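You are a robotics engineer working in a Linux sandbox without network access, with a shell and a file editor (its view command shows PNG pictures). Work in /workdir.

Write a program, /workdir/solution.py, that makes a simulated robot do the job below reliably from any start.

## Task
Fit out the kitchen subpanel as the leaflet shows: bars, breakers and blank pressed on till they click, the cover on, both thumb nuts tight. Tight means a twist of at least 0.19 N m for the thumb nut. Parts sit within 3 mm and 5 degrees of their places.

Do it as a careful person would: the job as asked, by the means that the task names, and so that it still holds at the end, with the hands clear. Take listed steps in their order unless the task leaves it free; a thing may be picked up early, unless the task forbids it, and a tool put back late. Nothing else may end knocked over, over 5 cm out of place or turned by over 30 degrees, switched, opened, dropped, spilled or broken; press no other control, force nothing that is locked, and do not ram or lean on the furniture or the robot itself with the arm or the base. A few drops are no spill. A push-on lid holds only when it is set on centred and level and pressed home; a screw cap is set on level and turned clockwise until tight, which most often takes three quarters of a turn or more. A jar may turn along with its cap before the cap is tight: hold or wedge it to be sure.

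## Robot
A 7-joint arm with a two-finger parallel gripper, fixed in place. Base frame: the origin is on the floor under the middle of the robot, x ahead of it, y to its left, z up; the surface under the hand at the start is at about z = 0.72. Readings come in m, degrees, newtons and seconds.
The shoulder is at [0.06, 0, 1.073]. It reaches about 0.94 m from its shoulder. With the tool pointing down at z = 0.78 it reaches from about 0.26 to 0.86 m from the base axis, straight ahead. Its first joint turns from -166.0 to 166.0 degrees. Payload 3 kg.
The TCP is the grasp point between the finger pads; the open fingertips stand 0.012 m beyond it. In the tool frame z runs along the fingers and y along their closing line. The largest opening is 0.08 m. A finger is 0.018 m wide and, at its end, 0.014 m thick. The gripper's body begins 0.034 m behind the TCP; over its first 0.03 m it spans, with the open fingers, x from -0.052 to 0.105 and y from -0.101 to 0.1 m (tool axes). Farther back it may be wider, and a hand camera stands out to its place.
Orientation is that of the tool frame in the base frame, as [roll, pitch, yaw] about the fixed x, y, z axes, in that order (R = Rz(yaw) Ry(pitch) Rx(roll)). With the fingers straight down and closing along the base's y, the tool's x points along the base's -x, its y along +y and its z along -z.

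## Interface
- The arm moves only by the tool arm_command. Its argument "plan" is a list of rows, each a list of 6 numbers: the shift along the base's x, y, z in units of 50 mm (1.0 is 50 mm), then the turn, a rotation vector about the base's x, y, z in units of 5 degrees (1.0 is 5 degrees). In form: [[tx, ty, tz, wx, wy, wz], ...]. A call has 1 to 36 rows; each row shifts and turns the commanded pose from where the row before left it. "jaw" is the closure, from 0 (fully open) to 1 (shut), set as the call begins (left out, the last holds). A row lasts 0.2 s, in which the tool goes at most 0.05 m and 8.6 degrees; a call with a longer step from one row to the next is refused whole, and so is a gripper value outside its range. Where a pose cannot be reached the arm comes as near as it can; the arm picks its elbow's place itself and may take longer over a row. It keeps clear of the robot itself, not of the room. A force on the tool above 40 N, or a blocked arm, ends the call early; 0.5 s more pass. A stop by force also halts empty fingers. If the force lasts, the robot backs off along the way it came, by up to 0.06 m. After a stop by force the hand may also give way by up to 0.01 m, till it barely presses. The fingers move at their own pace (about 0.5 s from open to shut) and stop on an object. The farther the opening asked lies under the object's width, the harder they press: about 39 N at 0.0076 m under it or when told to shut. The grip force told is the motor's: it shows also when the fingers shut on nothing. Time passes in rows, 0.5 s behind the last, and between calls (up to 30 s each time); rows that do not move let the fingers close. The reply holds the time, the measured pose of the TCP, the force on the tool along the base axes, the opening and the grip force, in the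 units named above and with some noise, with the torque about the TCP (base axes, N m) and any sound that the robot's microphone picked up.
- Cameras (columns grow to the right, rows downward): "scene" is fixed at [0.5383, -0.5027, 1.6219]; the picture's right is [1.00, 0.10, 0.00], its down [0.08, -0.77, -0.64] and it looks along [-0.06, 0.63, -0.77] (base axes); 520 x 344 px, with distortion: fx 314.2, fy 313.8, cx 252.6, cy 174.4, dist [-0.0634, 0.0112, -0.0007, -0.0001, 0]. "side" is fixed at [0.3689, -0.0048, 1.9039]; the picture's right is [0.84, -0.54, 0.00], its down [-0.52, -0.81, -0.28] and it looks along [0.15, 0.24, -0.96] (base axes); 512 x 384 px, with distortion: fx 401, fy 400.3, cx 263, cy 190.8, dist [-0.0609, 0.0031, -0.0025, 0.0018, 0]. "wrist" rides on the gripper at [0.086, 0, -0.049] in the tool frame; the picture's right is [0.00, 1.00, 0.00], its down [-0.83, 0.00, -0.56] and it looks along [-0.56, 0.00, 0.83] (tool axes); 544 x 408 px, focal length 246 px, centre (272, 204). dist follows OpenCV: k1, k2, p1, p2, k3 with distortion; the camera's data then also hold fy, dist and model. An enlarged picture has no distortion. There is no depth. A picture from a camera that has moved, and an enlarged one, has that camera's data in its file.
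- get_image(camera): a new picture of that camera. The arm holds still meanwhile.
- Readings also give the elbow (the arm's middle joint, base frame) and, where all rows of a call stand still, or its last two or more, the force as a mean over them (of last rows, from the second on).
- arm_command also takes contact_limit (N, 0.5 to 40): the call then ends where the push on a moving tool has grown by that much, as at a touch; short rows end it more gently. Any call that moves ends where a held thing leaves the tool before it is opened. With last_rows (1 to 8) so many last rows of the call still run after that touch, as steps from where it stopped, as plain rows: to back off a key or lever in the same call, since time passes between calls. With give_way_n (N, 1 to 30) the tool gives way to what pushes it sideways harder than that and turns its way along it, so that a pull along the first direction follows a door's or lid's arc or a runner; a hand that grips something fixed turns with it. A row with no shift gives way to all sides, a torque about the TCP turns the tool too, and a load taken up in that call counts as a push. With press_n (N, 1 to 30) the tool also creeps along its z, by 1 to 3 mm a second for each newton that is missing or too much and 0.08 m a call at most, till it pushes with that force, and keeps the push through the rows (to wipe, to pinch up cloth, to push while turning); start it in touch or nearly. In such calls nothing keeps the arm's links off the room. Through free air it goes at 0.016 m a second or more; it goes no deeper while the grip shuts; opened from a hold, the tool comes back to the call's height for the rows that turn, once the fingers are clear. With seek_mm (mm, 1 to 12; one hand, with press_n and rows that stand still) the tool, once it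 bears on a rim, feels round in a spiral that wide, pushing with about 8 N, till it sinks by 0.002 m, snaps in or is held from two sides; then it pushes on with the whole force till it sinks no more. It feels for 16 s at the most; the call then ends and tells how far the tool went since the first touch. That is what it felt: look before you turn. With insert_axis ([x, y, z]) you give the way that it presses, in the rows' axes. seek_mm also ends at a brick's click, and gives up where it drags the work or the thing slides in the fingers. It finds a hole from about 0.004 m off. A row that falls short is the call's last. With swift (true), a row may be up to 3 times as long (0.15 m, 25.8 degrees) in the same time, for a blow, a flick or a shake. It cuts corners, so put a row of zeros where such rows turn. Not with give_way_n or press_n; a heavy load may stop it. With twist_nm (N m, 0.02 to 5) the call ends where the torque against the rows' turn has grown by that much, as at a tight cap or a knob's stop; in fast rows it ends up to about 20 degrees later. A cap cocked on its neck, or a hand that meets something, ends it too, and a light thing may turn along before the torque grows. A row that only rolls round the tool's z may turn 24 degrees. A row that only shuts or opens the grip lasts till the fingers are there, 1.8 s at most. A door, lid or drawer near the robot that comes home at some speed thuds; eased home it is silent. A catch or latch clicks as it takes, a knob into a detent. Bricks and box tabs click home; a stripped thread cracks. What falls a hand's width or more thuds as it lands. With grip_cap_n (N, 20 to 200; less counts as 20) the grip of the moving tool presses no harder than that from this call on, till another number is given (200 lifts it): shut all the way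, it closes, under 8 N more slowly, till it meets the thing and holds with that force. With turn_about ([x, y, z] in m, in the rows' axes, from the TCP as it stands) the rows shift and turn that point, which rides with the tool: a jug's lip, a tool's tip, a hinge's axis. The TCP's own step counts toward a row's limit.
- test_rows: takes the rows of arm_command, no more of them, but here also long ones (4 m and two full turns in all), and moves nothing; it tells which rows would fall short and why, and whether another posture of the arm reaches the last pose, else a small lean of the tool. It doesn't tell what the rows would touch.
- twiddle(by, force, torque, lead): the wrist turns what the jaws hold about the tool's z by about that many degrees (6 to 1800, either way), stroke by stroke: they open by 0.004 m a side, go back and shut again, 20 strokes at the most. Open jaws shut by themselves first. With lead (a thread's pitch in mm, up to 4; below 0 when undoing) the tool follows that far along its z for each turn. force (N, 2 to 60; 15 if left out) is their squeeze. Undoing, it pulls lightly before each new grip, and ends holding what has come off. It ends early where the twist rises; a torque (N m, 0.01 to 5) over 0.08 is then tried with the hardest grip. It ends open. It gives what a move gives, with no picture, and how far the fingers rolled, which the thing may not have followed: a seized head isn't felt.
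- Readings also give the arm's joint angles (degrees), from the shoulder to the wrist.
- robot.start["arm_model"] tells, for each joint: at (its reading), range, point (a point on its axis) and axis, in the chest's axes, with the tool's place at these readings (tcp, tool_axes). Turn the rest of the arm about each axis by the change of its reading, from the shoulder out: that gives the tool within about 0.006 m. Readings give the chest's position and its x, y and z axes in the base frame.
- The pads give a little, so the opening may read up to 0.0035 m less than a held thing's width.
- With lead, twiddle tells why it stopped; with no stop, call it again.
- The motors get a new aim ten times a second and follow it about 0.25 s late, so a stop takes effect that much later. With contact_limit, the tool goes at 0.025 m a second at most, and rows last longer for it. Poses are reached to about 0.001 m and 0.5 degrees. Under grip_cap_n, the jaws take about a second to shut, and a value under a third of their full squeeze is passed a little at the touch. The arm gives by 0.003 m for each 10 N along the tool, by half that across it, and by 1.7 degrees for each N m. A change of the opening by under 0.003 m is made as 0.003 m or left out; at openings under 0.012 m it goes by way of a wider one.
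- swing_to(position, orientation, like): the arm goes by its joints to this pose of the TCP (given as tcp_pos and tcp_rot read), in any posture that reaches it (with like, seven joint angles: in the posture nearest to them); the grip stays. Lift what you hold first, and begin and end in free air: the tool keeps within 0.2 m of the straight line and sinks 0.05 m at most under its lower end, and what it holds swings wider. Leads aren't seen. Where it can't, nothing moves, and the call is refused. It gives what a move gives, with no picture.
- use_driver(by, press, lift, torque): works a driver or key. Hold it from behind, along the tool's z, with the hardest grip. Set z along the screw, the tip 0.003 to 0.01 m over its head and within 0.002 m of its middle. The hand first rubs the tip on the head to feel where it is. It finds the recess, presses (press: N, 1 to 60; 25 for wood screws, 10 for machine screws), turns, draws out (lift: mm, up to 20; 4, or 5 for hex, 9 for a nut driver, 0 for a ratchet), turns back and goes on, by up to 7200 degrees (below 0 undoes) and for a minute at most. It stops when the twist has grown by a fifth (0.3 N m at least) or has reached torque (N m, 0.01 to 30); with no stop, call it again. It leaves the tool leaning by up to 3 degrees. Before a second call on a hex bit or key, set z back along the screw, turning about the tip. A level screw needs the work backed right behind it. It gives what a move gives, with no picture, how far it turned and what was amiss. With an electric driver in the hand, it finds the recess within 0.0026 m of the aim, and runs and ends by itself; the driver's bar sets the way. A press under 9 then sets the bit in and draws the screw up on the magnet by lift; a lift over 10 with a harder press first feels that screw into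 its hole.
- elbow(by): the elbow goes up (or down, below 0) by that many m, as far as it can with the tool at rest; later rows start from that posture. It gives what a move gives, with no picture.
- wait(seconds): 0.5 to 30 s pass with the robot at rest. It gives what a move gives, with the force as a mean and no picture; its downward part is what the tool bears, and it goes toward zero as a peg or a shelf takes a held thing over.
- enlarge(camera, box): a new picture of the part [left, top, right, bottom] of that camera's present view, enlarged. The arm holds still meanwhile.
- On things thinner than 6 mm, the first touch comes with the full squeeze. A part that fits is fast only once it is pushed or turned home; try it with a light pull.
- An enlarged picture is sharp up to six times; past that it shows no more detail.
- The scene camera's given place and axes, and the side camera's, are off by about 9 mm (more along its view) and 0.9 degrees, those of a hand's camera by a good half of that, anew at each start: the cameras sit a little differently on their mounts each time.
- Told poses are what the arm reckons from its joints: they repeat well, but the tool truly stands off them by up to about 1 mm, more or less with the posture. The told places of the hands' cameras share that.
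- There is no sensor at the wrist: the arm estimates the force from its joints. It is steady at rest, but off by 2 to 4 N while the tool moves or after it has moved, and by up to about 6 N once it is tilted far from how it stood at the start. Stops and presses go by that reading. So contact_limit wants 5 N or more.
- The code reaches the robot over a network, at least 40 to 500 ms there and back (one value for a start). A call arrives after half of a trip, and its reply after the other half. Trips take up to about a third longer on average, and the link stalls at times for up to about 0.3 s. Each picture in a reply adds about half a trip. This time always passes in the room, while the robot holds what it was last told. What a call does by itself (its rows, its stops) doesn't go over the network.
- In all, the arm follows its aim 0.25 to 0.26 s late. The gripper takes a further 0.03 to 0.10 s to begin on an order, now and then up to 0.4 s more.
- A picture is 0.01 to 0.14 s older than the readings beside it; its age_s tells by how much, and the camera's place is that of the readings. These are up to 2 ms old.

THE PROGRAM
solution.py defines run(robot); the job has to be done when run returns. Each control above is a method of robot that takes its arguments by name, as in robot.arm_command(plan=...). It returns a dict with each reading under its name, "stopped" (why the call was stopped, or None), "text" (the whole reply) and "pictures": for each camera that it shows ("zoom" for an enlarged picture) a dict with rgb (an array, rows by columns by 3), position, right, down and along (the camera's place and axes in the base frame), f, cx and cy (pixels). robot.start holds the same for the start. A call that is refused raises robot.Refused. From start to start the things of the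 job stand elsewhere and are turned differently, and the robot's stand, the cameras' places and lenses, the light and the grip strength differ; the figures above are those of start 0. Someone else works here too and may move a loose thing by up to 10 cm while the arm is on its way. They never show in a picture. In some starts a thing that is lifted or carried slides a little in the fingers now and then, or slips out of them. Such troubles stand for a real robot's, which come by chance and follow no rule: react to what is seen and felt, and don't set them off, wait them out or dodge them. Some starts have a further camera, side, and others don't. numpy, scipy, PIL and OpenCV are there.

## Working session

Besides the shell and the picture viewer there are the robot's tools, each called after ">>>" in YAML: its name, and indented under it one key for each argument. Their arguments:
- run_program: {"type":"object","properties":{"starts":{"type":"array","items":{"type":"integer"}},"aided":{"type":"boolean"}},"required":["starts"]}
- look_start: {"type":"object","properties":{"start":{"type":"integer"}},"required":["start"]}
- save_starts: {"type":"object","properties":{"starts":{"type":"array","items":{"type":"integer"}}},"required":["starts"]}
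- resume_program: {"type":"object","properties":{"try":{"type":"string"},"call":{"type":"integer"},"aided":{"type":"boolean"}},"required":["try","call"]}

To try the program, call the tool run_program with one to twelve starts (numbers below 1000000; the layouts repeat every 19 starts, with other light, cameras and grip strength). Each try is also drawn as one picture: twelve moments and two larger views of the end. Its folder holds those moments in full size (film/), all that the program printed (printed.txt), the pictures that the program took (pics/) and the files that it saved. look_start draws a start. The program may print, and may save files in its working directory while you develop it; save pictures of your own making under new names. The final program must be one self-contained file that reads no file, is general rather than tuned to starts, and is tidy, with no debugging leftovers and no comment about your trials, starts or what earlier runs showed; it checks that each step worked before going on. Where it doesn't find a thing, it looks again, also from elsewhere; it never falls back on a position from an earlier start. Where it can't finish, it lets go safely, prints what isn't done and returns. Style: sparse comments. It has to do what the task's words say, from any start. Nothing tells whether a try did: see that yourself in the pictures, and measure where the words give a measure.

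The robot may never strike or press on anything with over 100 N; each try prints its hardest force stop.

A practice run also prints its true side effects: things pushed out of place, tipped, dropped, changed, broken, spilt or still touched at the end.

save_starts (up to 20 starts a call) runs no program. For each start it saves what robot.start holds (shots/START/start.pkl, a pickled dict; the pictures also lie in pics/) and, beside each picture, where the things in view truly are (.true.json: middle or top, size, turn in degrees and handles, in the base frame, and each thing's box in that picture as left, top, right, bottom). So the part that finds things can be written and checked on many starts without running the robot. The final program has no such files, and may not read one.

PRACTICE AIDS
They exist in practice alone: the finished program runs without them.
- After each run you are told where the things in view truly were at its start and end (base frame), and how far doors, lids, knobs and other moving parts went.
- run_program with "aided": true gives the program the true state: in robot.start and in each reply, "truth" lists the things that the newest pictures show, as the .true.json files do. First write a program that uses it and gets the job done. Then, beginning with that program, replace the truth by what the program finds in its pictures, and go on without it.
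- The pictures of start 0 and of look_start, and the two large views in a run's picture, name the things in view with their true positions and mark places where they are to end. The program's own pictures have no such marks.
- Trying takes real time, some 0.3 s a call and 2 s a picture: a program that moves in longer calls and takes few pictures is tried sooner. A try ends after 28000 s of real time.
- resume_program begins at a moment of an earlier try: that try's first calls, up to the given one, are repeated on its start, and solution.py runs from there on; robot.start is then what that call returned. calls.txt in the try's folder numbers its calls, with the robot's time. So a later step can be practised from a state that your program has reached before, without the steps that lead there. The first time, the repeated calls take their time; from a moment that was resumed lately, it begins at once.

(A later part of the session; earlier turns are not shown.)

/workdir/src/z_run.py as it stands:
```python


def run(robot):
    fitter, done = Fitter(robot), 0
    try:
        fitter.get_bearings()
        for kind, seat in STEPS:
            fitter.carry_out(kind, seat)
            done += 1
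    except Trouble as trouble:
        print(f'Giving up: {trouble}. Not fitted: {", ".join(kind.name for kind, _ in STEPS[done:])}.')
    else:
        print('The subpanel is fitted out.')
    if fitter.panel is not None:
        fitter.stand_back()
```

```bash
cd /workdir && ls && wc -l src/*.py && cat build.sh && cat x_lib.py x_trace.py x_all.py
```

```text
__pycache__
a.txt
b.txt
build.sh
cal0.pkl
devlib.py
devvis.py
dims.py
dims2.py
exp1.py
exp2.py
exp3.py
exp4.py
lay
mont.py
pics
runs
shots
show.py
showp.py
showv.py
solution.py
src
src_v1
start0
t1.py
t_bar.py
t_cov.py
t_cov2.py
t_nut.py
t_par.py
t_plan.py
t_route.py
t_seat.py
t_seek.py
t_stud.py
t_why.py
t_x.py
tri.py
tri2.py
v
x_all.py
x_bar.py
x_cov.py
x_cov2.py
x_end.py
x_ins.py
x_lib.py
x_nut.py
x_survey.py
x_trace.py
  206 src/a_geom.py
   95 src/b_models.py
  166 src/c_fit.py
  209 src/d_seek.py
  160 src/e_arm.py
  144 src/f_world.py
  214 src/g_look.py
  128 src/h_grips.py
  209 src/i_hand.py
  288 src/j_job.py
   15 src/z_run.py
 1834 total
#!/bin/bash
# usage: build.sh [tail.py]  -> solution.py
cd /workdir; cat src/[a-y]_*.py ${1:-src/z_run.py} ${@:2} > solution.py; python3 -m py_compile solution.py && wc -l solution.py

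import pickle,time
np.set_printoptions(suppress=True,linewidth=160,precision=4)
def tw(T): return (untwist(T)*[1e3,1e3,1e3,57.3,57.3,57.3]).round(1)
def dump(name,views,**k):
    pickle.dump(dict(views=[dict(rgb=v.rgb.astype(np.uint8),f=v.f,middle=v.middle,told=v.told,tool=v.tool,gap=v.gap) for v in views],**k),open(name+'.pkl','wb'))
KINDS={k.name:k for k in list(STOCK)+[LEAFLET]}
def restore(j,s):
    L=pickle.load(open(f'/workdir/lay/{s}.pkl','rb')); j.panel=L['panel']; j.arm.mount[:]=L['mount']; j.wood=L['wood']
    j.things=[Thing(KINDS[n],T) for n,T in L['things']]
def pick(j,name,i=0): return [t for t in j.things if t.kind.name.startswith(name)][i]
def note(*a):
    with open('trace.txt','a') as o: print(*a,file=o)
def trace(cls,name,fmt):
    f=getattr(cls,name)
    def g(self,*a,**k):
        try: r=f(self,*a,**k)
        except Trouble as e:
            note(f'  {name}: TROUBLE {e} n{getattr(self,"arm",self).robot.n}'); raise
        o=fmt(self,r,*a)
        if o: note(f'  {name}',o,f'n{getattr(self,"arm",self).robot.n}')
        return r
    setattr(cls,name,g)
def where(j,t): return f"{t.kind.name[:3]} {(apply(inv(j.panel),t.centre)[:2]*1e3).round()} rest{t.rest}"
class Counting:
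    def __init__(s,r,n=0): s._r=r; s.n=n; s.start=r.start; s.Refused=r.Refused
    def __getattr__(s,k):
        f=getattr(s._r,k)
        def g(**a):
            s.n+=1; r=f(**a)
            with open('log.txt','a') as o: o.write(repr((s.n,k,{x:(len(y) if x=='plan' else np.round(y,3).tolist() if isinstance(y,list) else y) for x,y in a.items()},{x:r.get(x) for x in ('t','tcp_pos','tcp_rot','joint angles','wrist_force','wrist_torque','finger_gap','stopped')},[l for l in r.get('text','').split('\n') if l.startswith('heard') or 'short' in l]))+'\n')
            return r
        return g
def save(j,tag):
    r=j.arm.robot
    pickle.dump(dict(n=r.n,start=r.start,aim=j.arm.aim,panel=j.panel,mount=j.arm.mount,wood=j.wood,things=[(t.kind.name,t.pose,t.fitted) for t in j.things],
        held=j.things.index(j.held) if j.held else None,in_hand=j.in_hand,width=getattr(j,'width',0),local=getattr(j,'local',None)),open(f'ck_{tag}.pkl','wb')); note('checkpoint',tag,r.n)
def resume(robot,path):
    L=pickle.load(open('/workdir/runs/'+path+'.pkl','rb')); r=Counting(robot,L['n']); r.start=L['start']; j=Fitter(r)
    j.arm.hold_still(1); j.arm.aim=L['aim']; j.panel=L['panel']; j.arm.mount[:]=L['mount']; j.wood=L['wood']; j.things=[]
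    for n,T,f in L['things']: j.things.append(Thing(KINDS[n],T)); j.things[-1].fitted=f
    j.held=None if L['held'] is None else j.things[L['held']]; j.in_hand=L['in_hand']; j.width=L['width']; j.local=L['local']; j.current=None; j.agreement=0
    return j
def extra(a): return [l[:110] for l in a.reply['text'].split('\n') if not l.startswith(('mean','t:','tcp_','wrist_','finger_','grip_','joint','elbow','chest'))]
trace(Looker,'inspect',lambda j,r,t:f'{r} {where(j,t)}')
trace(Looker,'forget',lambda j,r,t:f'{where(j,t)}')
trace(Handler,'take',lambda j,r,t,g:f'tilt {np.degrees(np.arccos(-j.arm.tool[2,2])):.0f} w {g.width*1e3:.1f} gap {j.arm.gap*1e3:.1f} grip {j.arm.reply["grip_force"]} F {j.arm.force[2]}')
trace(Handler,'set_down',lambda j,r,s:f'tilt {np.degrees(np.arccos(-j.arm.tool[2,2])):.0f} ag {getattr(j,"agreement",0):.2f} inhand {tw(j.in_hand@j.grip.pose)}')
trace(Handler,'roll',lambda j,r,t,g:'done')
trace(Fitter,'sight',lambda j,r,s:f'hand {j.agreement:.2f} {tw(j.in_hand@j.grip.pose)} panel {j.panel_agreement:.2f} {tw(inv(j.panel)@j.local)[[0,1,5]]}')
trace(Fitter,'lower_to',lambda j,r,seat,*a:f'touch {j.height_over(seat)*1e3:.1f}')
trace(Arm,'press',lambda a,r,n:f'{n} z {a.tool[2,3]*1e3:.1f} F {a.force[2]} snaps {a.snaps} pops {a.pops}')
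trace(Fitter,'nut_height',lambda j,r,h:f'{r*1e3:.1f}')
trace(Fitter,'felt_twist',lambda j,r,n:f'{r:.2f} gap {j.arm.gap}')
trace(Mover,'route',lambda j,r,g:len(r[1])>1 and f'via {len(r[1])}')

_run=run
_gb=Fitter.get_bearings
def gb(j):
    _gb(j); note('stock',[where(j,t) for t in j.things],'lacking',[k.name for k in j.lacking()]); save(j,'0'); j.count=0
Fitter.get_bearings=gb
_co=Fitter.carry_out
def co(j,kind,seat):
    note(kind.name); _co(j,kind,seat); j.count+=1; save(j,str(j.count))
Fitter.carry_out=co
def run(robot): _run(Counting(robot))
```

```bash
cd /workdir && cat src/a_geom.py src/b_models.py src/e_arm.py
```

```text
import contextlib
import functools
import itertools

import cv2
import numpy as np
from scipy.spatial import ConvexHull, cKDTree
from scipy.spatial.transform import Rotation

MM = 1e-3
EX, EY, EZ = np.eye(3)


# ---------------------------------------------------------------- poses

def unit(v):
    return v / np.linalg.norm(v, axis=-1, keepdims=True)


def shift(x=0.0, y=0.0, z=0.0):
    T = np.eye(4)
    T[:3, 3] = x, y, z
    return T


def spin(axis, degrees):
    x, y, z = axis
    K = np.array([[0, -z, y], [z, 0, -x], [-y, x, 0]])
    a = np.radians(degrees)
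    T = np.eye(4)
    T[:3, :3] += np.sin(a) * K + (1 - np.cos(a)) * K @ K
    return T


def frame(R, p):
    T = np.eye(4)
    T[:3, :3], T[:3, 3] = R, p
    return T


def inv(T):
    return frame(T[:3, :3].T, -T[:3, :3].T @ T[:3, 3])


def apply(T, points):
    return np.asarray(points) @ T[:3, :3].T + T[:3, 3]


def twist(v):
    return frame(Rotation.from_rotvec(v[3:]).as_matrix(), v[:3])


def untwist(T):
    return np.r_[T[:3, 3], Rotation.from_matrix(T[:3, :3]).as_rotvec()]


def apart(A, B):
    """Distance (m) and angle (degrees) between two poses."""
    d = untwist(inv(A) @ B)
    return np.linalg.norm(d[:3]), np.degrees(np.linalg.norm(d[3:]))


def heading(v):
    return np.degrees(np.arctan2(v[1], v[0]))


def wrap(degrees, period=360):
    return (degrees + period / 2) % period - period / 2


def raised(T, dz):
    return shift(z=dz) @ T


DOWN = spin(EY, 180)


# ---------------------------------------------------------------- shapes

class Solid:
    """A convex body; its corners are given in mm."""

    def __init__(self, corners, tone=None, outlined=True):
        self.corners = np.array(corners, float) * MM
        self.tone, self.outlined = tone, outlined
        planes = ConvexHull(self.corners).equations
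        self.planes = planes[np.sort(np.unique(planes.round(5) + 0.0, axis=0, return_index=True)[1])]
        self.touch = abs(self.corners @ self.planes[:, :3].T + self.planes[:, 3]) < 1e-6
        self.lo, self.hi = self.corners.min(0), self.corners.max(0)

    def edges(self):
        for i, j in itertools.combinations(range(len(self.corners)), 2):
            faces = np.flatnonzero(self.touch[i] & self.touch[j])
            if len(faces) == 2:
                yield self.corners[i], self.corners[j], *self.planes[faces, :3]

    def surface(self, spacing):
        """Points spread over the faces, with their normals."""
        for plane, on in zip(self.planes, self.touch.T):
            face, n = self.corners[on], plane[:3]
            u = unit(np.cross(n, np.eye(3)[np.argmin(abs(n))]))
            axes = np.array([u, np.cross(n, u)])
            flat = face @ axes.T
            grids = []
            for lo, hi in zip(flat.min(0), flat.max(0)):
                count = max(1, round((hi - lo) / spacing))
                grids.append(lo + (np.arange(count) + 0.5) * (hi - lo) / count)
            if np.ptp(flat, axis=0).min() > 2.5 * MM:
                points = np.array(list(itertools.product(*grids))) @ axes - plane[3] * n
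                for p in points[self.depth(points) < 1e-6]:
                    yield p, n

    def depth(self, points):
        """Roughly the distance from the body; negative inside."""
        return (points @ self.planes[:, :3].T + self.planes[:, 3]).max(-1)

    def hides(self, points, eye, grow):
        height = points @ self.planes[:, :3].T + self.planes[:, 3] - grow
        rate = (eye - points) @ self.planes[:, :3].T
        t = -height / np.where(abs(rate) < 1e-12, 1e-12, rate)
        entry = np.where(rate < 0, t, 0).max(-1).clip(0)
        leave = np.where(rate >= 0, t, 1).min(-1).clip(None, 1)
        return entry < leave


def span(v):
    return (-v, v) if np.isscalar(v) else v


def box(x, y, z, tone=None, outlined=True):
    return Solid(list(itertools.product(span(x), span(y), span(z))), tone, outlined)


def taper(levels, tone=None, outlined=True):
    """A body through rectangles (x, y, z) stacked along z."""
    return Solid([(a, b, z) for x, y, z in levels for a in span(x) for b in span(y)], tone, outlined)


def circle(x, y, z, radius, sides=12):
    a = np.arange(sides) * 2 * np.pi / sides
    return np.c_[x + radius * np.cos(a), y + radius * np.sin(a), np.full(sides, z)]


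def prism(x, y, z, radius, tone=None, outlined=True, sides=12):
    return Solid(np.vstack([circle(x, y, h, radius, sides) for h in z]), tone, outlined)


def rectangle(x, y, z):
    (x0, x1), (y0, y1) = span(x), span(y)
    return np.array([[x0, y0, z], [x1, y0, z], [x1, y1, z], [x0, y1, z]])


class Shape:
    """Solids and flat outlines (mm, anticlockwise seen from outside), sampled for fitting to pictures."""

    def __init__(self, solids, marks=(), step=2.0, patch=8.0):
        self.solids = solids
        lines = [e for s in solids if s.outlined for e in s.edges()]
        for mark in marks:
            mark = np.array(mark, float) * MM
            n = unit(np.cross(mark[1] - mark[0], mark[2] - mark[1]))
            lines += [(a, b, n, -n) for a, b in zip(mark, np.roll(mark, -1, 0))]
        rows = [np.zeros((0, 12))]
        for a, b, n1, n2 in lines:
            count = max(1, round(np.linalg.norm(b - a) / (step * MM)))
            t = (np.arange(count)[:, None] + 0.5) / count
            rows.append(np.c_[a + t * (b - a), np.tile(np.r_[unit(b - a), n1, n2], (count, 1))])
        self.points, self.tangents, self.left, self.right = np.hsplit(np.vstack(rows), 4)
        self.is_mark = (self.left * self.right).sum(1) < -0.999
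        spots = [(p, n, s.tone) for s in solids if s.tone is not None for p, n in s.surface(patch * MM)]
        self.spots, self.normals, self.tones = (np.array([s[i] for s in spots]) for i in range(3))
        self.corners = np.vstack([s.corners for s in solids])
        self.lo, self.hi = self.corners.min(0), self.corners.max(0)
        self.centre = (self.lo + self.hi) / 2
        self.radius = np.linalg.norm(self.hi - self.lo) / 2

    def cloud(self):
        """Points all over the shape, for keeping clear of it."""
        points = [p for s in self.solids for p, _ in s.surface(12 * MM)]
        for a, b, *_ in (e for s in self.solids for e in s.edges()):
            points += list(np.linspace(a, b, int(np.linalg.norm(b - a) / (6 * MM)) + 2))
        return np.unique(np.round(points, 4), axis=0)

    def distance(self, points, most):
        """Roughly how near the points come, up to most."""
        points = points[((points > self.lo - most) & (points < self.hi + most)).all(1)]
        return min(most, self.depth(points).min()) if len(points) else most

    def hides(self, points, eye, grow=-0.2 * MM):
        hidden = np.zeros(len(points), bool)
        for solid in self.solids:
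            hidden |= solid.hides(points, eye, grow)
        return hidden

    def depth(self, points):
        return np.min([s.depth(points) for s in self.solids], 0)

    def outline(self, eye):
        """Which edge points can be seen from eye."""
        ray = unit(eye - self.points)
        a, b = (ray * self.left).sum(1), (ray * self.right).sum(1)
        sharp = (self.left * self.right).sum(1) < 0.3
        shown = np.where(self.is_mark, a > 0.15, (a * b < 0) | (sharp & (np.minimum(a, b) > 0.15)))
        index = np.flatnonzero(shown)
        return index[~self.hides(self.points[index], eye)]


# ---------------------------------------------------------------- the things, in mm

WOOD, DARK, RED, BLUE, GREEN, YELLOW, COPPER, BRASS, WHITE, GREY, DULL = range(11)
PITCH, FLOOR, BED, RIM, LEDGE, SHEET, STUD, PINS = 25.8, 13.5, 18.5, 66.0, 68.0, 2.0, 138.0, 72.0
BENCH = np.array([[-0.65, -0.22], [0.65, 0.51]])
UPRIGHT = np.eye(4)
STUDS = [Solid(np.vstack([circle(x, 0, z, r) for z, r in ((64, 2.9), (77.2, 2.9), (79.8, 2.1))])) for x in (-STUD, STUD)]


class Kind:
    """A sort of part: its shape, the tone to seek it by and the ways it can lie."""

    def __init__(self, name, shape, tone, rests, period=360, blur=6.0, bulk=None):
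        self.name, self.shape, self.tone, self.period, self.blur = name, shape, tone, period, blur * MM
        self.bulk = Shape(bulk, step=5) if bulk else shape
        self.rests = [raised(R, -apply(R, shape.corners)[:, 2].min()) for R in rests]


def breaker(name, tone, half):
    nose = taper([(half, 22, 44), (half, 22, 58.5), (half - 1.4, 20.6, 60)], tone)
    toggle = box(half - 7.9, (-7.6, -1.4), (59, 68.4), DARK)
    screws = [circle(x, -30.3, 46.3, 3.2) for x in ([0] if half < 20 else [-PITCH / 2, PITCH / 2])]
    shape = Shape([box(half - 0.1, 37.8, (0.1, 45.4), DARK), nose, toggle], screws, step=1.5, patch=7)
    rests = [UPRIGHT, spin(EY, 90), spin(EY, -90)]
    return Kind(name, shape, tone, rests)


def bar(name, base, metal, tone):
    marks = [circle(x, 0, 0, 3.6)[::-1] for x in (-40, 40)]
    for x in np.arange(-4, 5) * 11:
        hole = circle(x, 14, 5.8, 1.9, 8)[:, [0, 2, 1]]
        marks += [hole[::-1], hole * [1, -1, 1], circle(x, 0, 22, 3.2, 8)]
    shape = Shape([box(54.8, 7.75, (0, 9), base), box(51.7, 5.8, (8, 20.7), metal)], marks, step=1.5, patch=7)
    return Kind(name, shape, tone, [UPRIGHT, spin(EX, 99.6)], blur=4)


def cover():
    sheet = [box(155, y, (0, SHEET), GREY, False) for y in ((-110, -23.8), (23.8, 110))]
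    sheet += [box(x, 23.8, (0, SHEET), GREY, False) for x in ((-155, -117.3), (117.3, 155))]
    labels = [box(60, (y - 10, y + 10), (1, SHEET + 0.2), YELLOW) for y in (-88, 88)]
    handles = [box(40.8, (y - 4.5, y + 4.5), (23, 35), DARK) for y in (-50, 50)]
    posts = [prism(x, y, (1, 24), 4, outlined=False, sides=6) for x in (-34, 34) for y in (-50, 50)]
    marks = [rectangle(154.8, 109.7, SHEET), rectangle(117.4, 23.6, SHEET)]
    marks += [circle(x, 0, SHEET, 4) for x in (-STUD, STUD)]
    return Kind('cover', Shape(sheet + labels + handles + posts, marks, step=3, patch=16), YELLOW, [UPRIGHT], 180)


def panel():
    walls = [box(155, y, (FLOOR, RIM), DULL, False) for y in ((-110, -106), (106, 110))]
    walls += [box(x, 110, (FLOOR, RIM), DULL, False) for x in ((-155, -151), (151, 155))]
    floor = [box(167, 122, (0, 9), None, False), box(155, 110, (9, FLOOR), DULL, False)]
    bed = [box(121.2, 43.7, (FLOOR, BED), DARK, False), box(116.3, (13.6, 26.4), (BED - 1, BED + 0.8), COPPER, False)]
    rails = [box(121.2, y, (FLOOR, 22.5), None, False) for y in ((-43.7, -39.5), (39.5, 43.7))]
    slots = np.arange(-4, 5) * PITCH
    stabs = [box((x - 0.6, x + 0.6), (13.5, 26.5), (BED, 28), None, False) for x in slots]
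    labels = [box((x - 7.1, x + 7.1), (-58.1, -43.9), (FLOOR - 1, FLOOR + 0.25), WHITE, False) for x in slots]
    posts = [prism(x, 0, (FLOOR, RIM - 1), 7) for x in (-STUD, STUD)]
    pins = [prism(x, y, (FLOOR, 20.3), 3, sides=8) for x in (-40, 40) for y in (-PINS, PINS)]
    marks = [rectangle(154.9, 109.9, RIM), rectangle(151, 106, RIM), rectangle(116.3, (13.6, 26.4), BED + 0.8)]
    marks += [rectangle((x - 7.1, x + 7.1), (-58.1, -43.9), FLOOR + 0.25) for x in slots]
    solids = walls + floor + bed + rails + stabs + labels + posts + STUDS + pins
    bulk = walls + floor + [box(121.2, 43.7, (FLOOR, BED))] + [box((x - 7, x + 7), 7, (0, 80)) for x in (-STUD, STUD)]
    return Kind('panel', Shape(solids, marks, step=3, patch=22), COPPER, [UPRIGHT], blur=45, bulk=bulk)


def leaflet():
    face = [(x, y, z) for x in (-210, 210) for y, z in ((0, 0), (143, 265), (147, 263), (5, 0))]
    prop = [(x, y, z) for x in (-205, 205) for y, z in ((6, 0), (100, 172), (185, 0))]
    return Kind('leaflet', Shape([Solid(face, WHITE), Solid(prop, None, False)], step=8, patch=40), WHITE, [UPRIGHT], blur=60)


PANEL, LEAFLET, COVER = panel(), leaflet(), cover()
GROUND_BAR, NEUTRAL_BAR = bar('ground bar', GREEN, COPPER, GREEN), bar('neutral bar', GREY, DULL, GREY)
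DOUBLE = breaker('double breaker', GREEN, 25.3)
RED_BREAKER, BLUE_BREAKER, YELLOW_BREAKER = (
    breaker(name + ' breaker', tone, 12.4) for name, tone in (('red', RED), ('blue', BLUE), ('yellow', YELLOW)))
NUT = Kind('thumb nut', Shape([prism(0, 0, (4.2, 16), 13.2, BRASS), prism(0, 0, (0, 4.5), 8.1)], [circle(0, 0, 16, 3.1)],
                              step=1.2, patch=5), BRASS, [UPRIGHT], 30)
BLANK = Kind('blank', Shape([box(10.8, 22.4, (0, 4.5), DARK), box(11.8, 27.8, (4, 6.5), DARK),
                             box(4.9, 16.7, (6, 23.3), DARK)], step=1.2, patch=6), DARK, [UPRIGHT], 180)
BARS, BREAKERS = (GROUND_BAR, NEUTRAL_BAR), (DOUBLE, RED_BREAKER, BLUE_BREAKER, YELLOW_BREAKER)
STOCK = {COVER: 1, DOUBLE: 1, RED_BREAKER: 2, BLUE_BREAKER: 2, YELLOW_BREAKER: 2, GROUND_BAR: 1, NUT: 2,
         NEUTRAL_BAR: 1, BLANK: 1}

STAND = Shape([box((-50, 195), 185, (690, 760)), prism(60, 0, (750, 1150), 105, sides=8)], step=50)
FINGER = Shape([box(9.5, (0, 14.5), (-8, 12)), taper([(10, (4, 16), -8), (11, (8, 27), -24), (11, (0, 27), -40)])])
PALM = Shape([taper([(23, 102, -34), (33, 104, -50), (33, 104, -100)]), box((-54, -25), 17, (-80, -36)),
              Solid([(x, y, z) for x, z in ((97, -41), (113, -65), (92, -81), (25, -85), (25, -55)) for y in (-15, 15)]),
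              prism(0, 0, (-170, -100), 48, sides=8), box(35, (0, 96), (-150, -100))], step=50)


def fingers(tool, gap):
    return [(FINGER, tool @ spin(EZ, a) @ shift(y=gap / 2)) for a in (0, 180)]


# ---------------------------------------------------------------- the arm

OPEN, SHUT = 0.08, 0.0


class Trouble(Exception):
    """A step that did not work out."""


class NoWay(Trouble):
    """A move that was not begun."""


class Linkage:
    """The arm's joints. Postures are sought with the elbow on top."""

    def __init__(self, reading):
        model = reading['arm_model']
        chest = frame(np.array(reading['chest axes']).T, reading['chest position'])
        self.at, self.points = np.array(model['at']), apply(chest, model['point'])
        self.axes = unit(np.array(model['axis']) @ chest[:3, :3].T)
        self.tool = chest @ frame(Rotation.from_matrix(np.array(model['tool_axes']).T).as_matrix(), model['tcp'])
        self.shoulder = self.points[0]
        self.limits = np.array(model['range']) + [1.5, -1.5]
        self.easy = self.limits + np.array([[7], [7], [110], [2], [60], [2.5], [4]]) * [1, -1]
        self.easy[3, 0] = 36

    def forward(self, q):
        """Tool poses, joint places and joint axes for rows of joint angles."""
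        q = np.atleast_2d(q)
        T, points, axes = np.tile(np.eye(4), (len(q), 1, 1)), [], []
        for point, axis, angle in zip(self.points, self.axes, np.radians(q - self.at).T):
            points.append(T[:, :3, :3] @ point + T[:, :3, 3])
            axes.append(T[:, :3, :3] @ axis)
            K = np.cross(np.eye(3), axis)
            step = np.tile(np.eye(4), (len(q), 1, 1))
            step[:, :3, :3] += np.sin(angle)[:, None, None] * K + (1 - np.cos(angle))[:, None, None] * (K @ K)
            step[:, :3, 3] = point - step[:, :3, :3] @ point
            T = T @ step
        return T @ self.tool, np.stack(points, 1), np.stack(axes, 1)

    def solve(self, poses, start=None):
        """Joint angles for tool poses, and which they reach: well within the joints' ranges, or else from start on."""
        poses = np.reshape(poses, (-1, 4, 4))
        q = np.tile([0.0, 20, 0, 110, 0, 55, 0] if start is None else start, (len(poses), 1))
        limits = self.easy if start is None else self.limits
        if start is None:
            q[:, 0] = heading((poses[:, :3, 3] - 0.2 * poses[:, :3, 2] - self.shoulder).T)
            q[:, 6] = wrap(q[:, 0] - heading(poses[:, :3, 1].T) + 135) - 45
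        for _ in range(25):
            tool, points, axes = self.forward(q)
            turn = Rotation.from_matrix(poses[:, :3, :3] @ tool[:, :3, :3].transpose(0, 2, 1)).as_rotvec()
            error = np.c_[poses[:, :3, 3] - tool[:, :3, 3], 0.3 * turn]
            J = np.concatenate([np.cross(axes, tool[:, None, :3, 3] - points), 0.3 * axes], 2)
            J[:, 2] *= 0.5
            step = J @ np.linalg.solve(J.transpose(0, 2, 1) @ J + 2e-4 * np.eye(6), error[..., None])
            step[:, 2] *= 0.5
            q = (q + np.degrees(step[..., 0]).clip(-12, 12)).clip(*limits.T)
        return q, np.linalg.norm(error, axis=1) < 0.5 * MM

    def strain(self, postures):
        """How far (degrees) postures come within 20 degrees of the ends of the joints' ranges."""
        return (20 - np.minimum(postures - self.limits[:, 0], self.limits[:, 1] - postures)).clip(0).sum(-1)

    def bearing(self, point):
        return heading(point - self.shoulder)


class Arm:
    """The robot's controls, in terms of tool poses."""

    def __init__(self, robot):
        self.robot, self.linkage, self.mount = robot, Linkage(robot.start), np.eye(4)
        self.snaps = self.pops = 0
        self.note(robot.start)
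        self.aim = self.tool
        picture = robot.start['pictures']['wrist']
        self.camera = inv(self.tool) @ View(picture, self.tool, self.gap, self.mount).told
        self.frame_size = np.array(picture['rgb'].shape[1::-1])
        self.focal = picture['f']

    def note(self, reply):
        self.reply = reply
        self.tool = frame(Rotation.from_euler('xyz', reply['tcp_rot'], degrees=True).as_matrix(), reply['tcp_pos'])
        self.q, self.gap = np.array(reply['joint angles']), reply['finger_gap']
        self.force = np.array(reply.get('mean force', reply['wrist_force']))
        heard = ''.join(line for line in reply['text'].splitlines() if line.startswith('heard'))
        self.snaps, self.pops = self.snaps + heard.count('snap'), self.pops + heard.count('pop')
        if reply['stopped']:
            self.aim = self.tool
        return reply['stopped']

    def follow(self, poses, stride=0.035, turn=7.0, rest=0, gap=None, **options):
        """Sets the jaws to gap and goes through the poses in straight lines. Gives the reason if it is stopped."""
        rows = []
        if gap is not None:
            rows, options['jaw'] = [[0.0] * 6] * 3, float(np.clip(1 - gap / OPEN, 0, 1))
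        for T in poses:
            move = T[:3, 3] - self.aim[:3, 3]
            swing = Rotation.from_matrix(T[:3, :3] @ self.aim[:3, :3].T).as_rotvec(degrees=True)
            count = int(max(np.linalg.norm(move) / stride, np.linalg.norm(swing) / turn)) + 1
            rows += [np.r_[move / 0.05 / count, swing / 5 / count].tolist()] * count
            self.aim = T
        rows += [[0.0] * 6] * rest
        for i in range(0, len(rows), 36):
            if self.note(self.robot.arm_command(plan=rows[i:i + 36], **options)):
                break
        return self.reply['stopped']

    def swing(self, goal, posture):
        """Goes to a pose with all joints turning evenly, in stages."""
        stages = int((abs(posture - self.q) / [45, 45, 45, 60, 90, 90, 170]).max()) + 1
        path = np.linspace(self.q, posture, stages + 1)[1:]
        for q, T in zip(path, list(self.linkage.forward(path)[0][:-1]) + [goal]):
            angles = Rotation.from_matrix(T[:3, :3]).as_euler('xyz', degrees=True)
            try:
                reply = self.robot.swing_to(position=T[:3, 3].tolist(), orientation=angles.tolist(), like=q.tolist())
                self.aim = T
                self.note(reply)
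            except self.robot.Refused:
                self.follow(self.linkage.forward(np.linspace(self.q, q, 12)[1:])[0])
            if self.reply['stopped']:
                break
        return self.reply['stopped']

    def hold_still(self, rows=3, **options):
        return self.note(self.robot.arm_command(plan=[[0.0] * 6] * rows, **options))

    def press(self, force, **options):
        """Pushes straight down. The arm gives under the push, so its aim then lies below it."""
        if not self.hold_still(6, press_n=force, insert_axis=[0, 0, -1], **options):
            self.aim = raised(self.tool, -max(0.0, self.force[2]) * 0.3 * MM)

    def jaws(self, gap):
        self.follow([], gap=gap)

    def gaze(self, target, distance, yaw, tilt=0.0, roll=0.0):
        """The tool pose from which the camera looks at target."""
        T = spin(EZ, yaw) @ spin(EY, tilt) @ spin(EX, roll) @ DOWN
        return shift(*(target - apply(T @ self.camera, [0, 0, distance]))) @ T

    def view(self, around=None):
        """A picture; enlarged to just hold the points around, if these are given."""
        zoom = 1.0
        if around is not None:
            local = apply(inv(self.tool @ self.camera @ self.mount), around)
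            uv = (self.focal * local[:, :2] / local[:, 2:].clip(0.01) + self.frame_size / 2).clip(0, self.frame_size)
            zoom = min(4.0, (self.frame_size / (np.ptp(uv, axis=0) + 1)).min())
        if zoom < 1.2:
            picture = self.robot.get_image(camera='wrist')['pictures']['wrist']
        else:
            half = self.frame_size / zoom / 2
            middle = ((uv.min(0) + uv.max(0)) / 2).clip(half, self.frame_size - half)
            corners = np.r_[middle - half, middle + half].round().astype(int).tolist()
            picture = self.robot.enlarge(camera='wrist', box=corners)['pictures']['zoom']
        view = View(picture, self.tool, self.gap, self.mount)
        view.tool = self.tool = view.told @ inv(self.camera)
        return view
```

```bash
cd /workdir && cat src/f_world.py src/g_look.py
```

```text
# ---------------------------------------------------------------- what stands on the bench

CLEAR = 22 * MM


class Thing:
    def __init__(self, kind, pose):
        self.kind, self.pose, self.fitted = kind, pose, False

    @property
    def centre(self):
        return apply(self.pose, self.kind.shape.centre)

    @property
    def rest(self):
        return int(np.argmax([R[2, :3] @ self.pose[2, :3] for R in self.kind.rests]))


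class Obstacles:
    """Tells how much room the hand, a held part and the arm have."""

    def __init__(self, bodies, panel):
        self.points = np.vstack([apply(T, shape.cloud) for shape, T in bodies])
        self.tree, self.to_bench = cKDTree(self.points), inv(panel)

    def room(self, shape, T, most):
        near = self.points[self.tree.query_ball_point(apply(T, shape.centre), shape.radius + most)]
        return shape.distance(apply(inv(T), near), most)

    def overhead(self, shape, T):
        """Height over the bench, or distance from the wall if that is less."""
        corners = apply(self.to_bench @ T, shape.corners)
        return min(corners[:, 2].min(), BENCH[1, 1] - corners[:, 1].max())

    def hand_room(self, tool, gap, most):
        """The fingers may come close to the bench."""
        rooms = [self.room(shape, T, most) for shape, T in fingers(tool, gap) + [(PALM, tool)]]
        low = min(self.overhead(shape, T) for shape, T in fingers(tool, gap))
        return min(rooms + [self.overhead(PALM, tool), most if low > MM else low - MM])

    def arm_room(self, joints):
        """For the joint places of one posture."""
        balls = np.vstack([np.linspace(joints[3], joints[4], 7), (joints[4] + joints[6]) / 2])
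        local = apply(self.to_bench, balls)
        nearest = self.tree.query(balls, distance_upper_bound=0.2)[0]
        return np.min([nearest, local[:, 2], BENCH[1, 1] - local[:, 1]]) - 0.075


class Mover:
    """Knows where things are and takes the arm between them."""

    def __init__(self, robot):
        self.arm = Arm(robot)
        self.linkage = self.arm.linkage
        self.panel, self.things = None, []
        self.held, self.in_hand, self.width = None, None, 0.0
        self.wood, self.missed_at, self.phantoms = None, [], []

    @property
    def ground(self):
        return self.panel[2, 3]

    def bodies(self, *without):
        rest = [t for t in self.things if t is not self.held and t not in without]
        return [(PANEL.bulk, self.panel)] + [(t.kind.bulk, t.pose) for t in rest]

    def obstacles(self, *without):
        return Obstacles(self.bodies(*without) + [(STAND, UPRIGHT)], self.panel)

    def leeway(self, obstacles, tool, joints, most):
        """How much room the hand, what it holds and the arm have, up to most."""
        rooms = [obstacles.hand_room(tool, self.arm.gap, most), obstacles.arm_room(joints)]
        if self.held:
            shape, T = self.held.kind.bulk, tool @ self.in_hand
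            rooms += [obstacles.room(shape, T, most), obstacles.overhead(shape, T)]
        return min(rooms)

    def is_free(self, obstacles, first, last, margin):
        """Whether the joints can turn evenly from one posture to another."""
        path = np.linspace(first, last, int(abs(last - first).max() / 3) + 2)
        tools, joints, _ = self.linkage.forward(path)
        return all(self.leeway(obstacles, T, j, margin) >= margin for T, j in zip(tools, joints))

    def ladder(self, obstacles, T, start=None):
        """The poses above T that the hand can rise to in a straight line, as (pose, posture, room)."""
        out, best = unit((T[:3, 3] - self.linkage.shoulder) * [1, 1, 0]), []
        lifts = np.arange(0, max(self.ground + 0.3 - T[2, 3], 0.05), 0.025)
        for slope in (0, 0.25, -0.25, 0.5, -0.5):
            poses = [shift(*(lift * (EZ + slope * out))) @ T for lift in lifts]
            postures, reached = self.linkage.solve(poses, start)
            reached[0] |= start is not None
            rungs = []
            for pose, posture, joints, fine in zip(poses, postures, self.linkage.forward(postures)[1], reached):
                room = self.leeway(obstacles, pose, joints, CLEAR)
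                if not fine or (rungs and room < min(rungs[0][2] - 2 * MM, CLEAR / 2)):
                    break
                rungs.append((pose, posture, room))
            best = max(best, rungs, key=lambda way: len(way) - 1.5 * (way is rungs and slope != 0))
            if len(best) >= min(len(lifts), 6):
                break
        return best

    def overhead(self, posture):
        """A posture high over the bench, turned like the given one."""
        tool = self.linkage.forward(posture)[0][0]
        return np.array([self.linkage.bearing(tool[:3, 3]), -12, 0, 126, 0, 66, posture[6]])

    def route(self, goal):
        """Where to rise to, the postures to pass through, and where to come down from."""
        obstacles = self.obstacles()
        ladders = self.ladder(obstacles, self.arm.aim, self.arm.q), self.ladder(obstacles, goal)
        if not all(ladders):
            raise NoWay('the place is out of reach')
        for margin in (CLEAR, CLEAR / 2, CLEAR / 5):
            ups, downs = ([rung for rung in rungs if rung[2] >= margin] for rungs in ladders)
            if not (ups and downs):
                continue
            heights = self.ground + np.array([0, 0.1, 0.13, 0.16, 0.19, 0.23, 0.28])
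            pairs = [[min(rungs, key=lambda rung: abs(rung[0][2, 3] - z)) for rungs in (ups, downs)] for z in heights]
            tried = []
            for up, down in pairs:
                if (id(up), id(down)) not in tried and self.is_free(obstacles, up[1], down[1], margin):
                    return up[0], [down[1]], down[0]
                tried.append((id(up), id(down)))
            for up, down in (pairs[3], pairs[-1]):
                over = [self.overhead(up[1]), self.overhead(down[1])]
                for via in ([np.mean(over + [up[1], down[1]], 0)], [np.mean(over, 0)], over):
                    path = [up[1]] + via + [down[1]]
                    if all(self.is_free(obstacles, a, b, margin) for a, b in zip(path, path[1:])):
                        return up[0], path[1:], down[0]
        raise NoWay('there is no free way')

    def travel(self, goal):
        """Up, across and down to goal, no higher than is needed."""
        arm = self.arm
        start, postures, end = self.route(goal)
        stopped = apart(start, arm.aim)[0] > MM and arm.follow([start])
        for posture, T in zip(postures, list(self.linkage.forward(postures)[0][:-1]) + [end]):
            stopped = stopped or arm.swing(T, posture)
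        stopped = stopped or (apart(end, goal)[0] > 0.1 * MM and arm.follow([goal]))
        if stopped or apart(arm.tool, goal)[0] > 5 * MM:
            raise Trouble(f'the arm did not arrive ({stopped})')


# ---------------------------------------------------------------- looking

class Looker(Mover):
    """Finds the panel and the parts."""

    def view(self, around=None):
        view = self.arm.view(around)
        view.maps = tone_maps(view.rgb, self.wood)
        return view

    def sweep(self, height, tilt):
        """Pictures of all that lies before the robot, taken from well above it."""
        arm, views = self.arm, []
        bearings = [-75, -45, -15, 15, 45, 75, 100]
        for bearing in bearings[::-1] if self.linkage.bearing(arm.tool[:3, 3]) > 12 else bearings:
            T = spin(EZ, bearing) @ spin(EY, tilt) @ DOWN
            eye = self.linkage.shoulder + apply(spin(EZ, bearing), [0.42, 0, height])
            T[:3, 3] = eye - apply(T, arm.camera[:3, 3])
            arm.swing(T, self.linkage.solve(T)[0][0])
            views.append(arm.view())
        self.wood = bench_colour(np.vstack([v.rgb.reshape(-1, 3) for v in views]), 60)
        for view in views:
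            view.maps = tone_maps(view.rgb, self.wood)
        return views

    def panel_views(self):
        """Close views of the panel from several sides."""
        middle, front = apply(self.panel, [0, 0, 0.03]), heading(self.panel[:3, 1])
        ways = [(-120, 0, 0), (-85, 25, 0), (-45, -8, 12), (0, 32, 0), (0, -12, 0), (45, 5, -15), (85, 25, 0), (125, 0, 0)]
        poses = [self.arm.gaze(middle, 0.25, front + yaw, tilt, roll) for yaw, tilt, roll in ways]
        views = []
        for T, reached in zip(poses, self.linkage.solve(poses)[1]):
            if reached:
                with contextlib.suppress(NoWay):
                    self.travel(T)
                    views.append(self.view(apply(self.panel, PANEL.shape.corners)))
        return views

    def measure_panel(self, views):
        """The row of slots repeats, so the fit is begun at several places along it."""
        guesses = [fit(views, PANEL.shape, self.panel @ shift(x=d * MM), slack(20, 5, 0.5, 5), (10, 6, 4, 3))[0]
                   for d in (0, -18, 18, -36, 36, -56, 56)]
        guesses.sort(key=lambda T: -likeness(views, PANEL, T, (), ground=T[2, 3])[0])
        told = [v.told for v in views]
        for guess in guesses:
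            level = shift(*guess[:2, 3], self.ground) @ spin(EZ, heading(guess[:, 0]))
            T, agreement = calibrate(views, PANEL.shape, level)
            if agreement > 0.68:
                self.panel = T
                return True
            self.arm.mount[:] = np.eye(4)
            for view, U in zip(views, told):
                view.told = U
        return False

    def find_panel(self):
        """Finds the panel and, by it, where the camera truly sits. Gives the views taken."""
        level = 0.72
        for height, tilt in ((0.15, 12), (0.10, 24), (0.20, 2)):
            far = self.sweep(height, tilt)
            for _, self.panel in seek(far, PANEL, [], level, 2):
                if apply(inv(self.panel), self.linkage.shoulder)[1] > 0:
                    self.panel = self.panel @ shift(y=0.04) @ spin(EZ, 180)
                self.things = [Thing(LEAFLET, find_leaflet(far, self.panel))]
                near = self.panel_views()
                if len(near) > 3 and self.measure_panel(near):
                    self.measure_wood(far)
                    self.things = [Thing(LEAFLET, find_leaflet(far, self.panel))]
                    return far
        self.panel = None
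        raise Trouble('the panel is not to be found')

    def measure_wood(self, views):
        spots = [(x, y, 0) for x in np.arange(-0.6, 0.6, 0.02) for y in np.arange(-0.18, 0.2, 0.02) if abs(x) > 0.2]
        pixels = []
        for view in views:
            uv = view.project(apply(self.panel, spots))
            column, row = uv[view.inside(uv, 2)].astype(int).T
            pixels.append(view.rgb[row, column])
        self.wood = bench_colour(np.vstack(pixels), 25)
        for view in views:
            view.maps = tone_maps(view.rgb, self.wood)

    def vantage(self, target, distance, thing=None, unlike=()):
        """A pose from which the camera sees target freely, from above if it can, or else from another side."""
        arm, obstacles, others = self.arm, self.obstacles(), self.bodies(thing)
        ways = list(itertools.product((1, 1.25, 1.6), range(0, 360, 30), (34, 22, 10, -2, -14)))
        poses = [arm.gaze(target, distance * k, yaw, tilt) for k, yaw, tilt in ways]
        postures, reached = self.linkage.solve(poses)
        costs = np.array([60 * k - 0.7 * tilt for k, _, tilt in ways]) + 0.07 * abs(postures - arm.q).sum(1)
        costs += self.linkage.strain(postures)
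        eyes = np.array([apply(T, arm.camera[:3, 3]) for T in poses])
        for view in unlike:
            costs += 60 * (unit(eyes - target) @ unit(view.pose[:3, 3] - target) > 0.9)
        joints = self.linkage.forward(postures)[1]
        marks = target[None] if thing is None else apply(thing.pose, thing.kind.shape.spots[::5])
        best, least = None, np.inf
        for i in np.argsort(costs):
            if reached[i] and costs[i] < least and self.leeway(obstacles, poses[i], joints[i], 0.03) >= 0.03:
                hidden = np.any([shape.hides(apply(inv(T), marks), apply(inv(T), eyes[i])) for shape, T in others], 0)
                if costs[i] + 80 * hidden.mean() < least:
                    best, least = poses[i], costs[i] + 80 * hidden.mean()
        if best is None:
            raise NoWay('there is no place to look from')
        return best

    def survey(self, distance, xs, ys):
        views = []
        for i, x in enumerate(xs):
            for y in ys[::-1] if i % 2 else ys:
                with contextlib.suppress(NoWay):
                    self.travel(self.vantage(apply(self.panel, [x, y, 0.01]), distance))
                    views.append(self.view())
        return views

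    def on_bench(self, place):
        spot = apply(inv(self.panel), place)[:2]
        return (spot > BENCH[0] - 0.04).all() and (spot < BENCH[1] - [-0.03, 0.05]).all()

    def squared(self, kind, T):
        """A nut is taken as square to the panel, so that it can be gripped along the walls."""
        return T @ spin(EZ, heading((inv(T) @ self.panel)[:, 0])) if kind is NUT else T

    def lacking(self):
        return [kind for kind, count in STOCK.items() if sum(t.kind is kind for t in self.things) < count]

    def take_stock(self, views, least):
        """Adds the parts that are still lacking, as far as the views show them."""
        for kind in self.lacking():
            wanted = STOCK[kind] - sum(t.kind is kind for t in self.things)
            false = np.reshape([place for sort, place in self.phantoms if sort is kind], (-1, 3))

            def allowed(place):
                return self.on_bench(place) and (np.linalg.norm(false - place, axis=1) > 0.6 * kind.shape.radius).all()

            for _, T in seek(views, kind, self.bodies(), self.ground, wanted, allowed):
                near = showing(views, apply(T, kind.shape.centre), self.bodies(), 4) or views
                score, T = polish(near, kind, T, self.bodies(), self.ground)
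                if score > least:
                    self.things.append(Thing(kind, self.squared(kind, T)))

    def recheck(self, view, *known):
        """Forgets the loose things that are not where the view should show them; tells whether all are."""
        gone = []
        for thing in self.things:
            if thing.kind in STOCK and not thing.fitted and thing is not self.held and thing not in known:
                others, spots = self.bodies(thing), apply(thing.pose, thing.kind.shape.spots)
                seen = view.inside(view.project(spots), 5) & ~view.blocked(spots, others)
                if seen.mean() > (0.5 if thing.kind is COVER else 0.85):
                    ground = self.ground
                    score, T = settle([view], thing.kind, thing.pose, others, ground, (3, 1.5, 1))
                    if score < 0.42:
                        gone.append(thing)
                    elif score > 0.7 and np.linalg.norm(thing.centre - view.pose[:3, 3]) < 0.3:
                        thing.pose = T
        for thing in gone:
            self.forget(thing)
        if gone:
            self.take_stock([view], 0.6)
        return not gone

    def forget(self, thing):
        self.things.remove(thing)
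        self.missed_at.append(thing.centre)

    def search(self, kind):
        """Looks for what is lacking: where it was last seen, and for a part of this kind all over the bench."""
        while self.lacking() and self.missed_at:
            place, views = self.missed_at.pop(), []
            for distance in (0.3, 0.25):
                with contextlib.suppress(NoWay):
                    if self.lacking():
                        self.travel(self.vantage(place * [1, 1, 0] + (self.ground + 0.01) * EZ, distance, unlike=views))
                        views.append(self.view())
                        self.recheck(views[-1])
                        self.take_stock(views, 0.58)
        self.missed_at = []
        for distance, step, ys, least in ((0.36, 0.25, (-0.07, 0.18), 0.6), (0.25, 0.16, (-0.15, 0.02, 0.18, 0.34), 0.52)):
            if not self.loose(kind):
                self.take_stock(self.survey(distance, np.arange(-0.5, 0.52, step), ys), least)
        if not self.loose(kind):
            self.phantoms = []
            raise Trouble(f'the {kind.name} is not to be found')

    def loose(self, kind):
        return [t for t in self.things if t.kind is kind and not t.fitted]

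    def inspect(self, thing):
        """A close look at a thing and its neighbours. Tells whether it is there; if not, it is forgotten."""
        kind, close = thing.kind, []
        for least in (0.72, 0.62, 0.56):
            self.travel(self.vantage(thing.centre, 0.3 if kind is COVER else 0.2, thing, close))
            wide = self.view()
            self.recheck(wide, thing)
            others = self.bodies(thing)
            score, T = polish([wide], kind, thing.pose, others, self.ground)
            if score < 0.7:
                for _, U in seek([wide], kind, others, self.ground, 1, lambda p: np.linalg.norm(p - thing.centre) < 0.3):
                    score, T = max((score, T), polish([wide], kind, U, others, self.ground), key=lambda f: f[0])
            if score > 0.5 and np.linalg.norm(apply(T, kind.shape.centre) - thing.centre) > 0.03:
                thing.pose, close = T, []
                continue
            around = apply(T, kind.shape.centre) + box(1, 1, 0.4).corners / MM * (kind.shape.radius + 0.012)
            close.append(wide if kind is COVER else self.view(around))
            score, T = polish(close, kind, T, others, self.ground)
            if score > 0.55:
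                thing.pose = self.squared(kind, T)
            if score > least:
                return True
        self.forget(thing)
        self.phantoms.append((kind, thing.centre))
        return False
```

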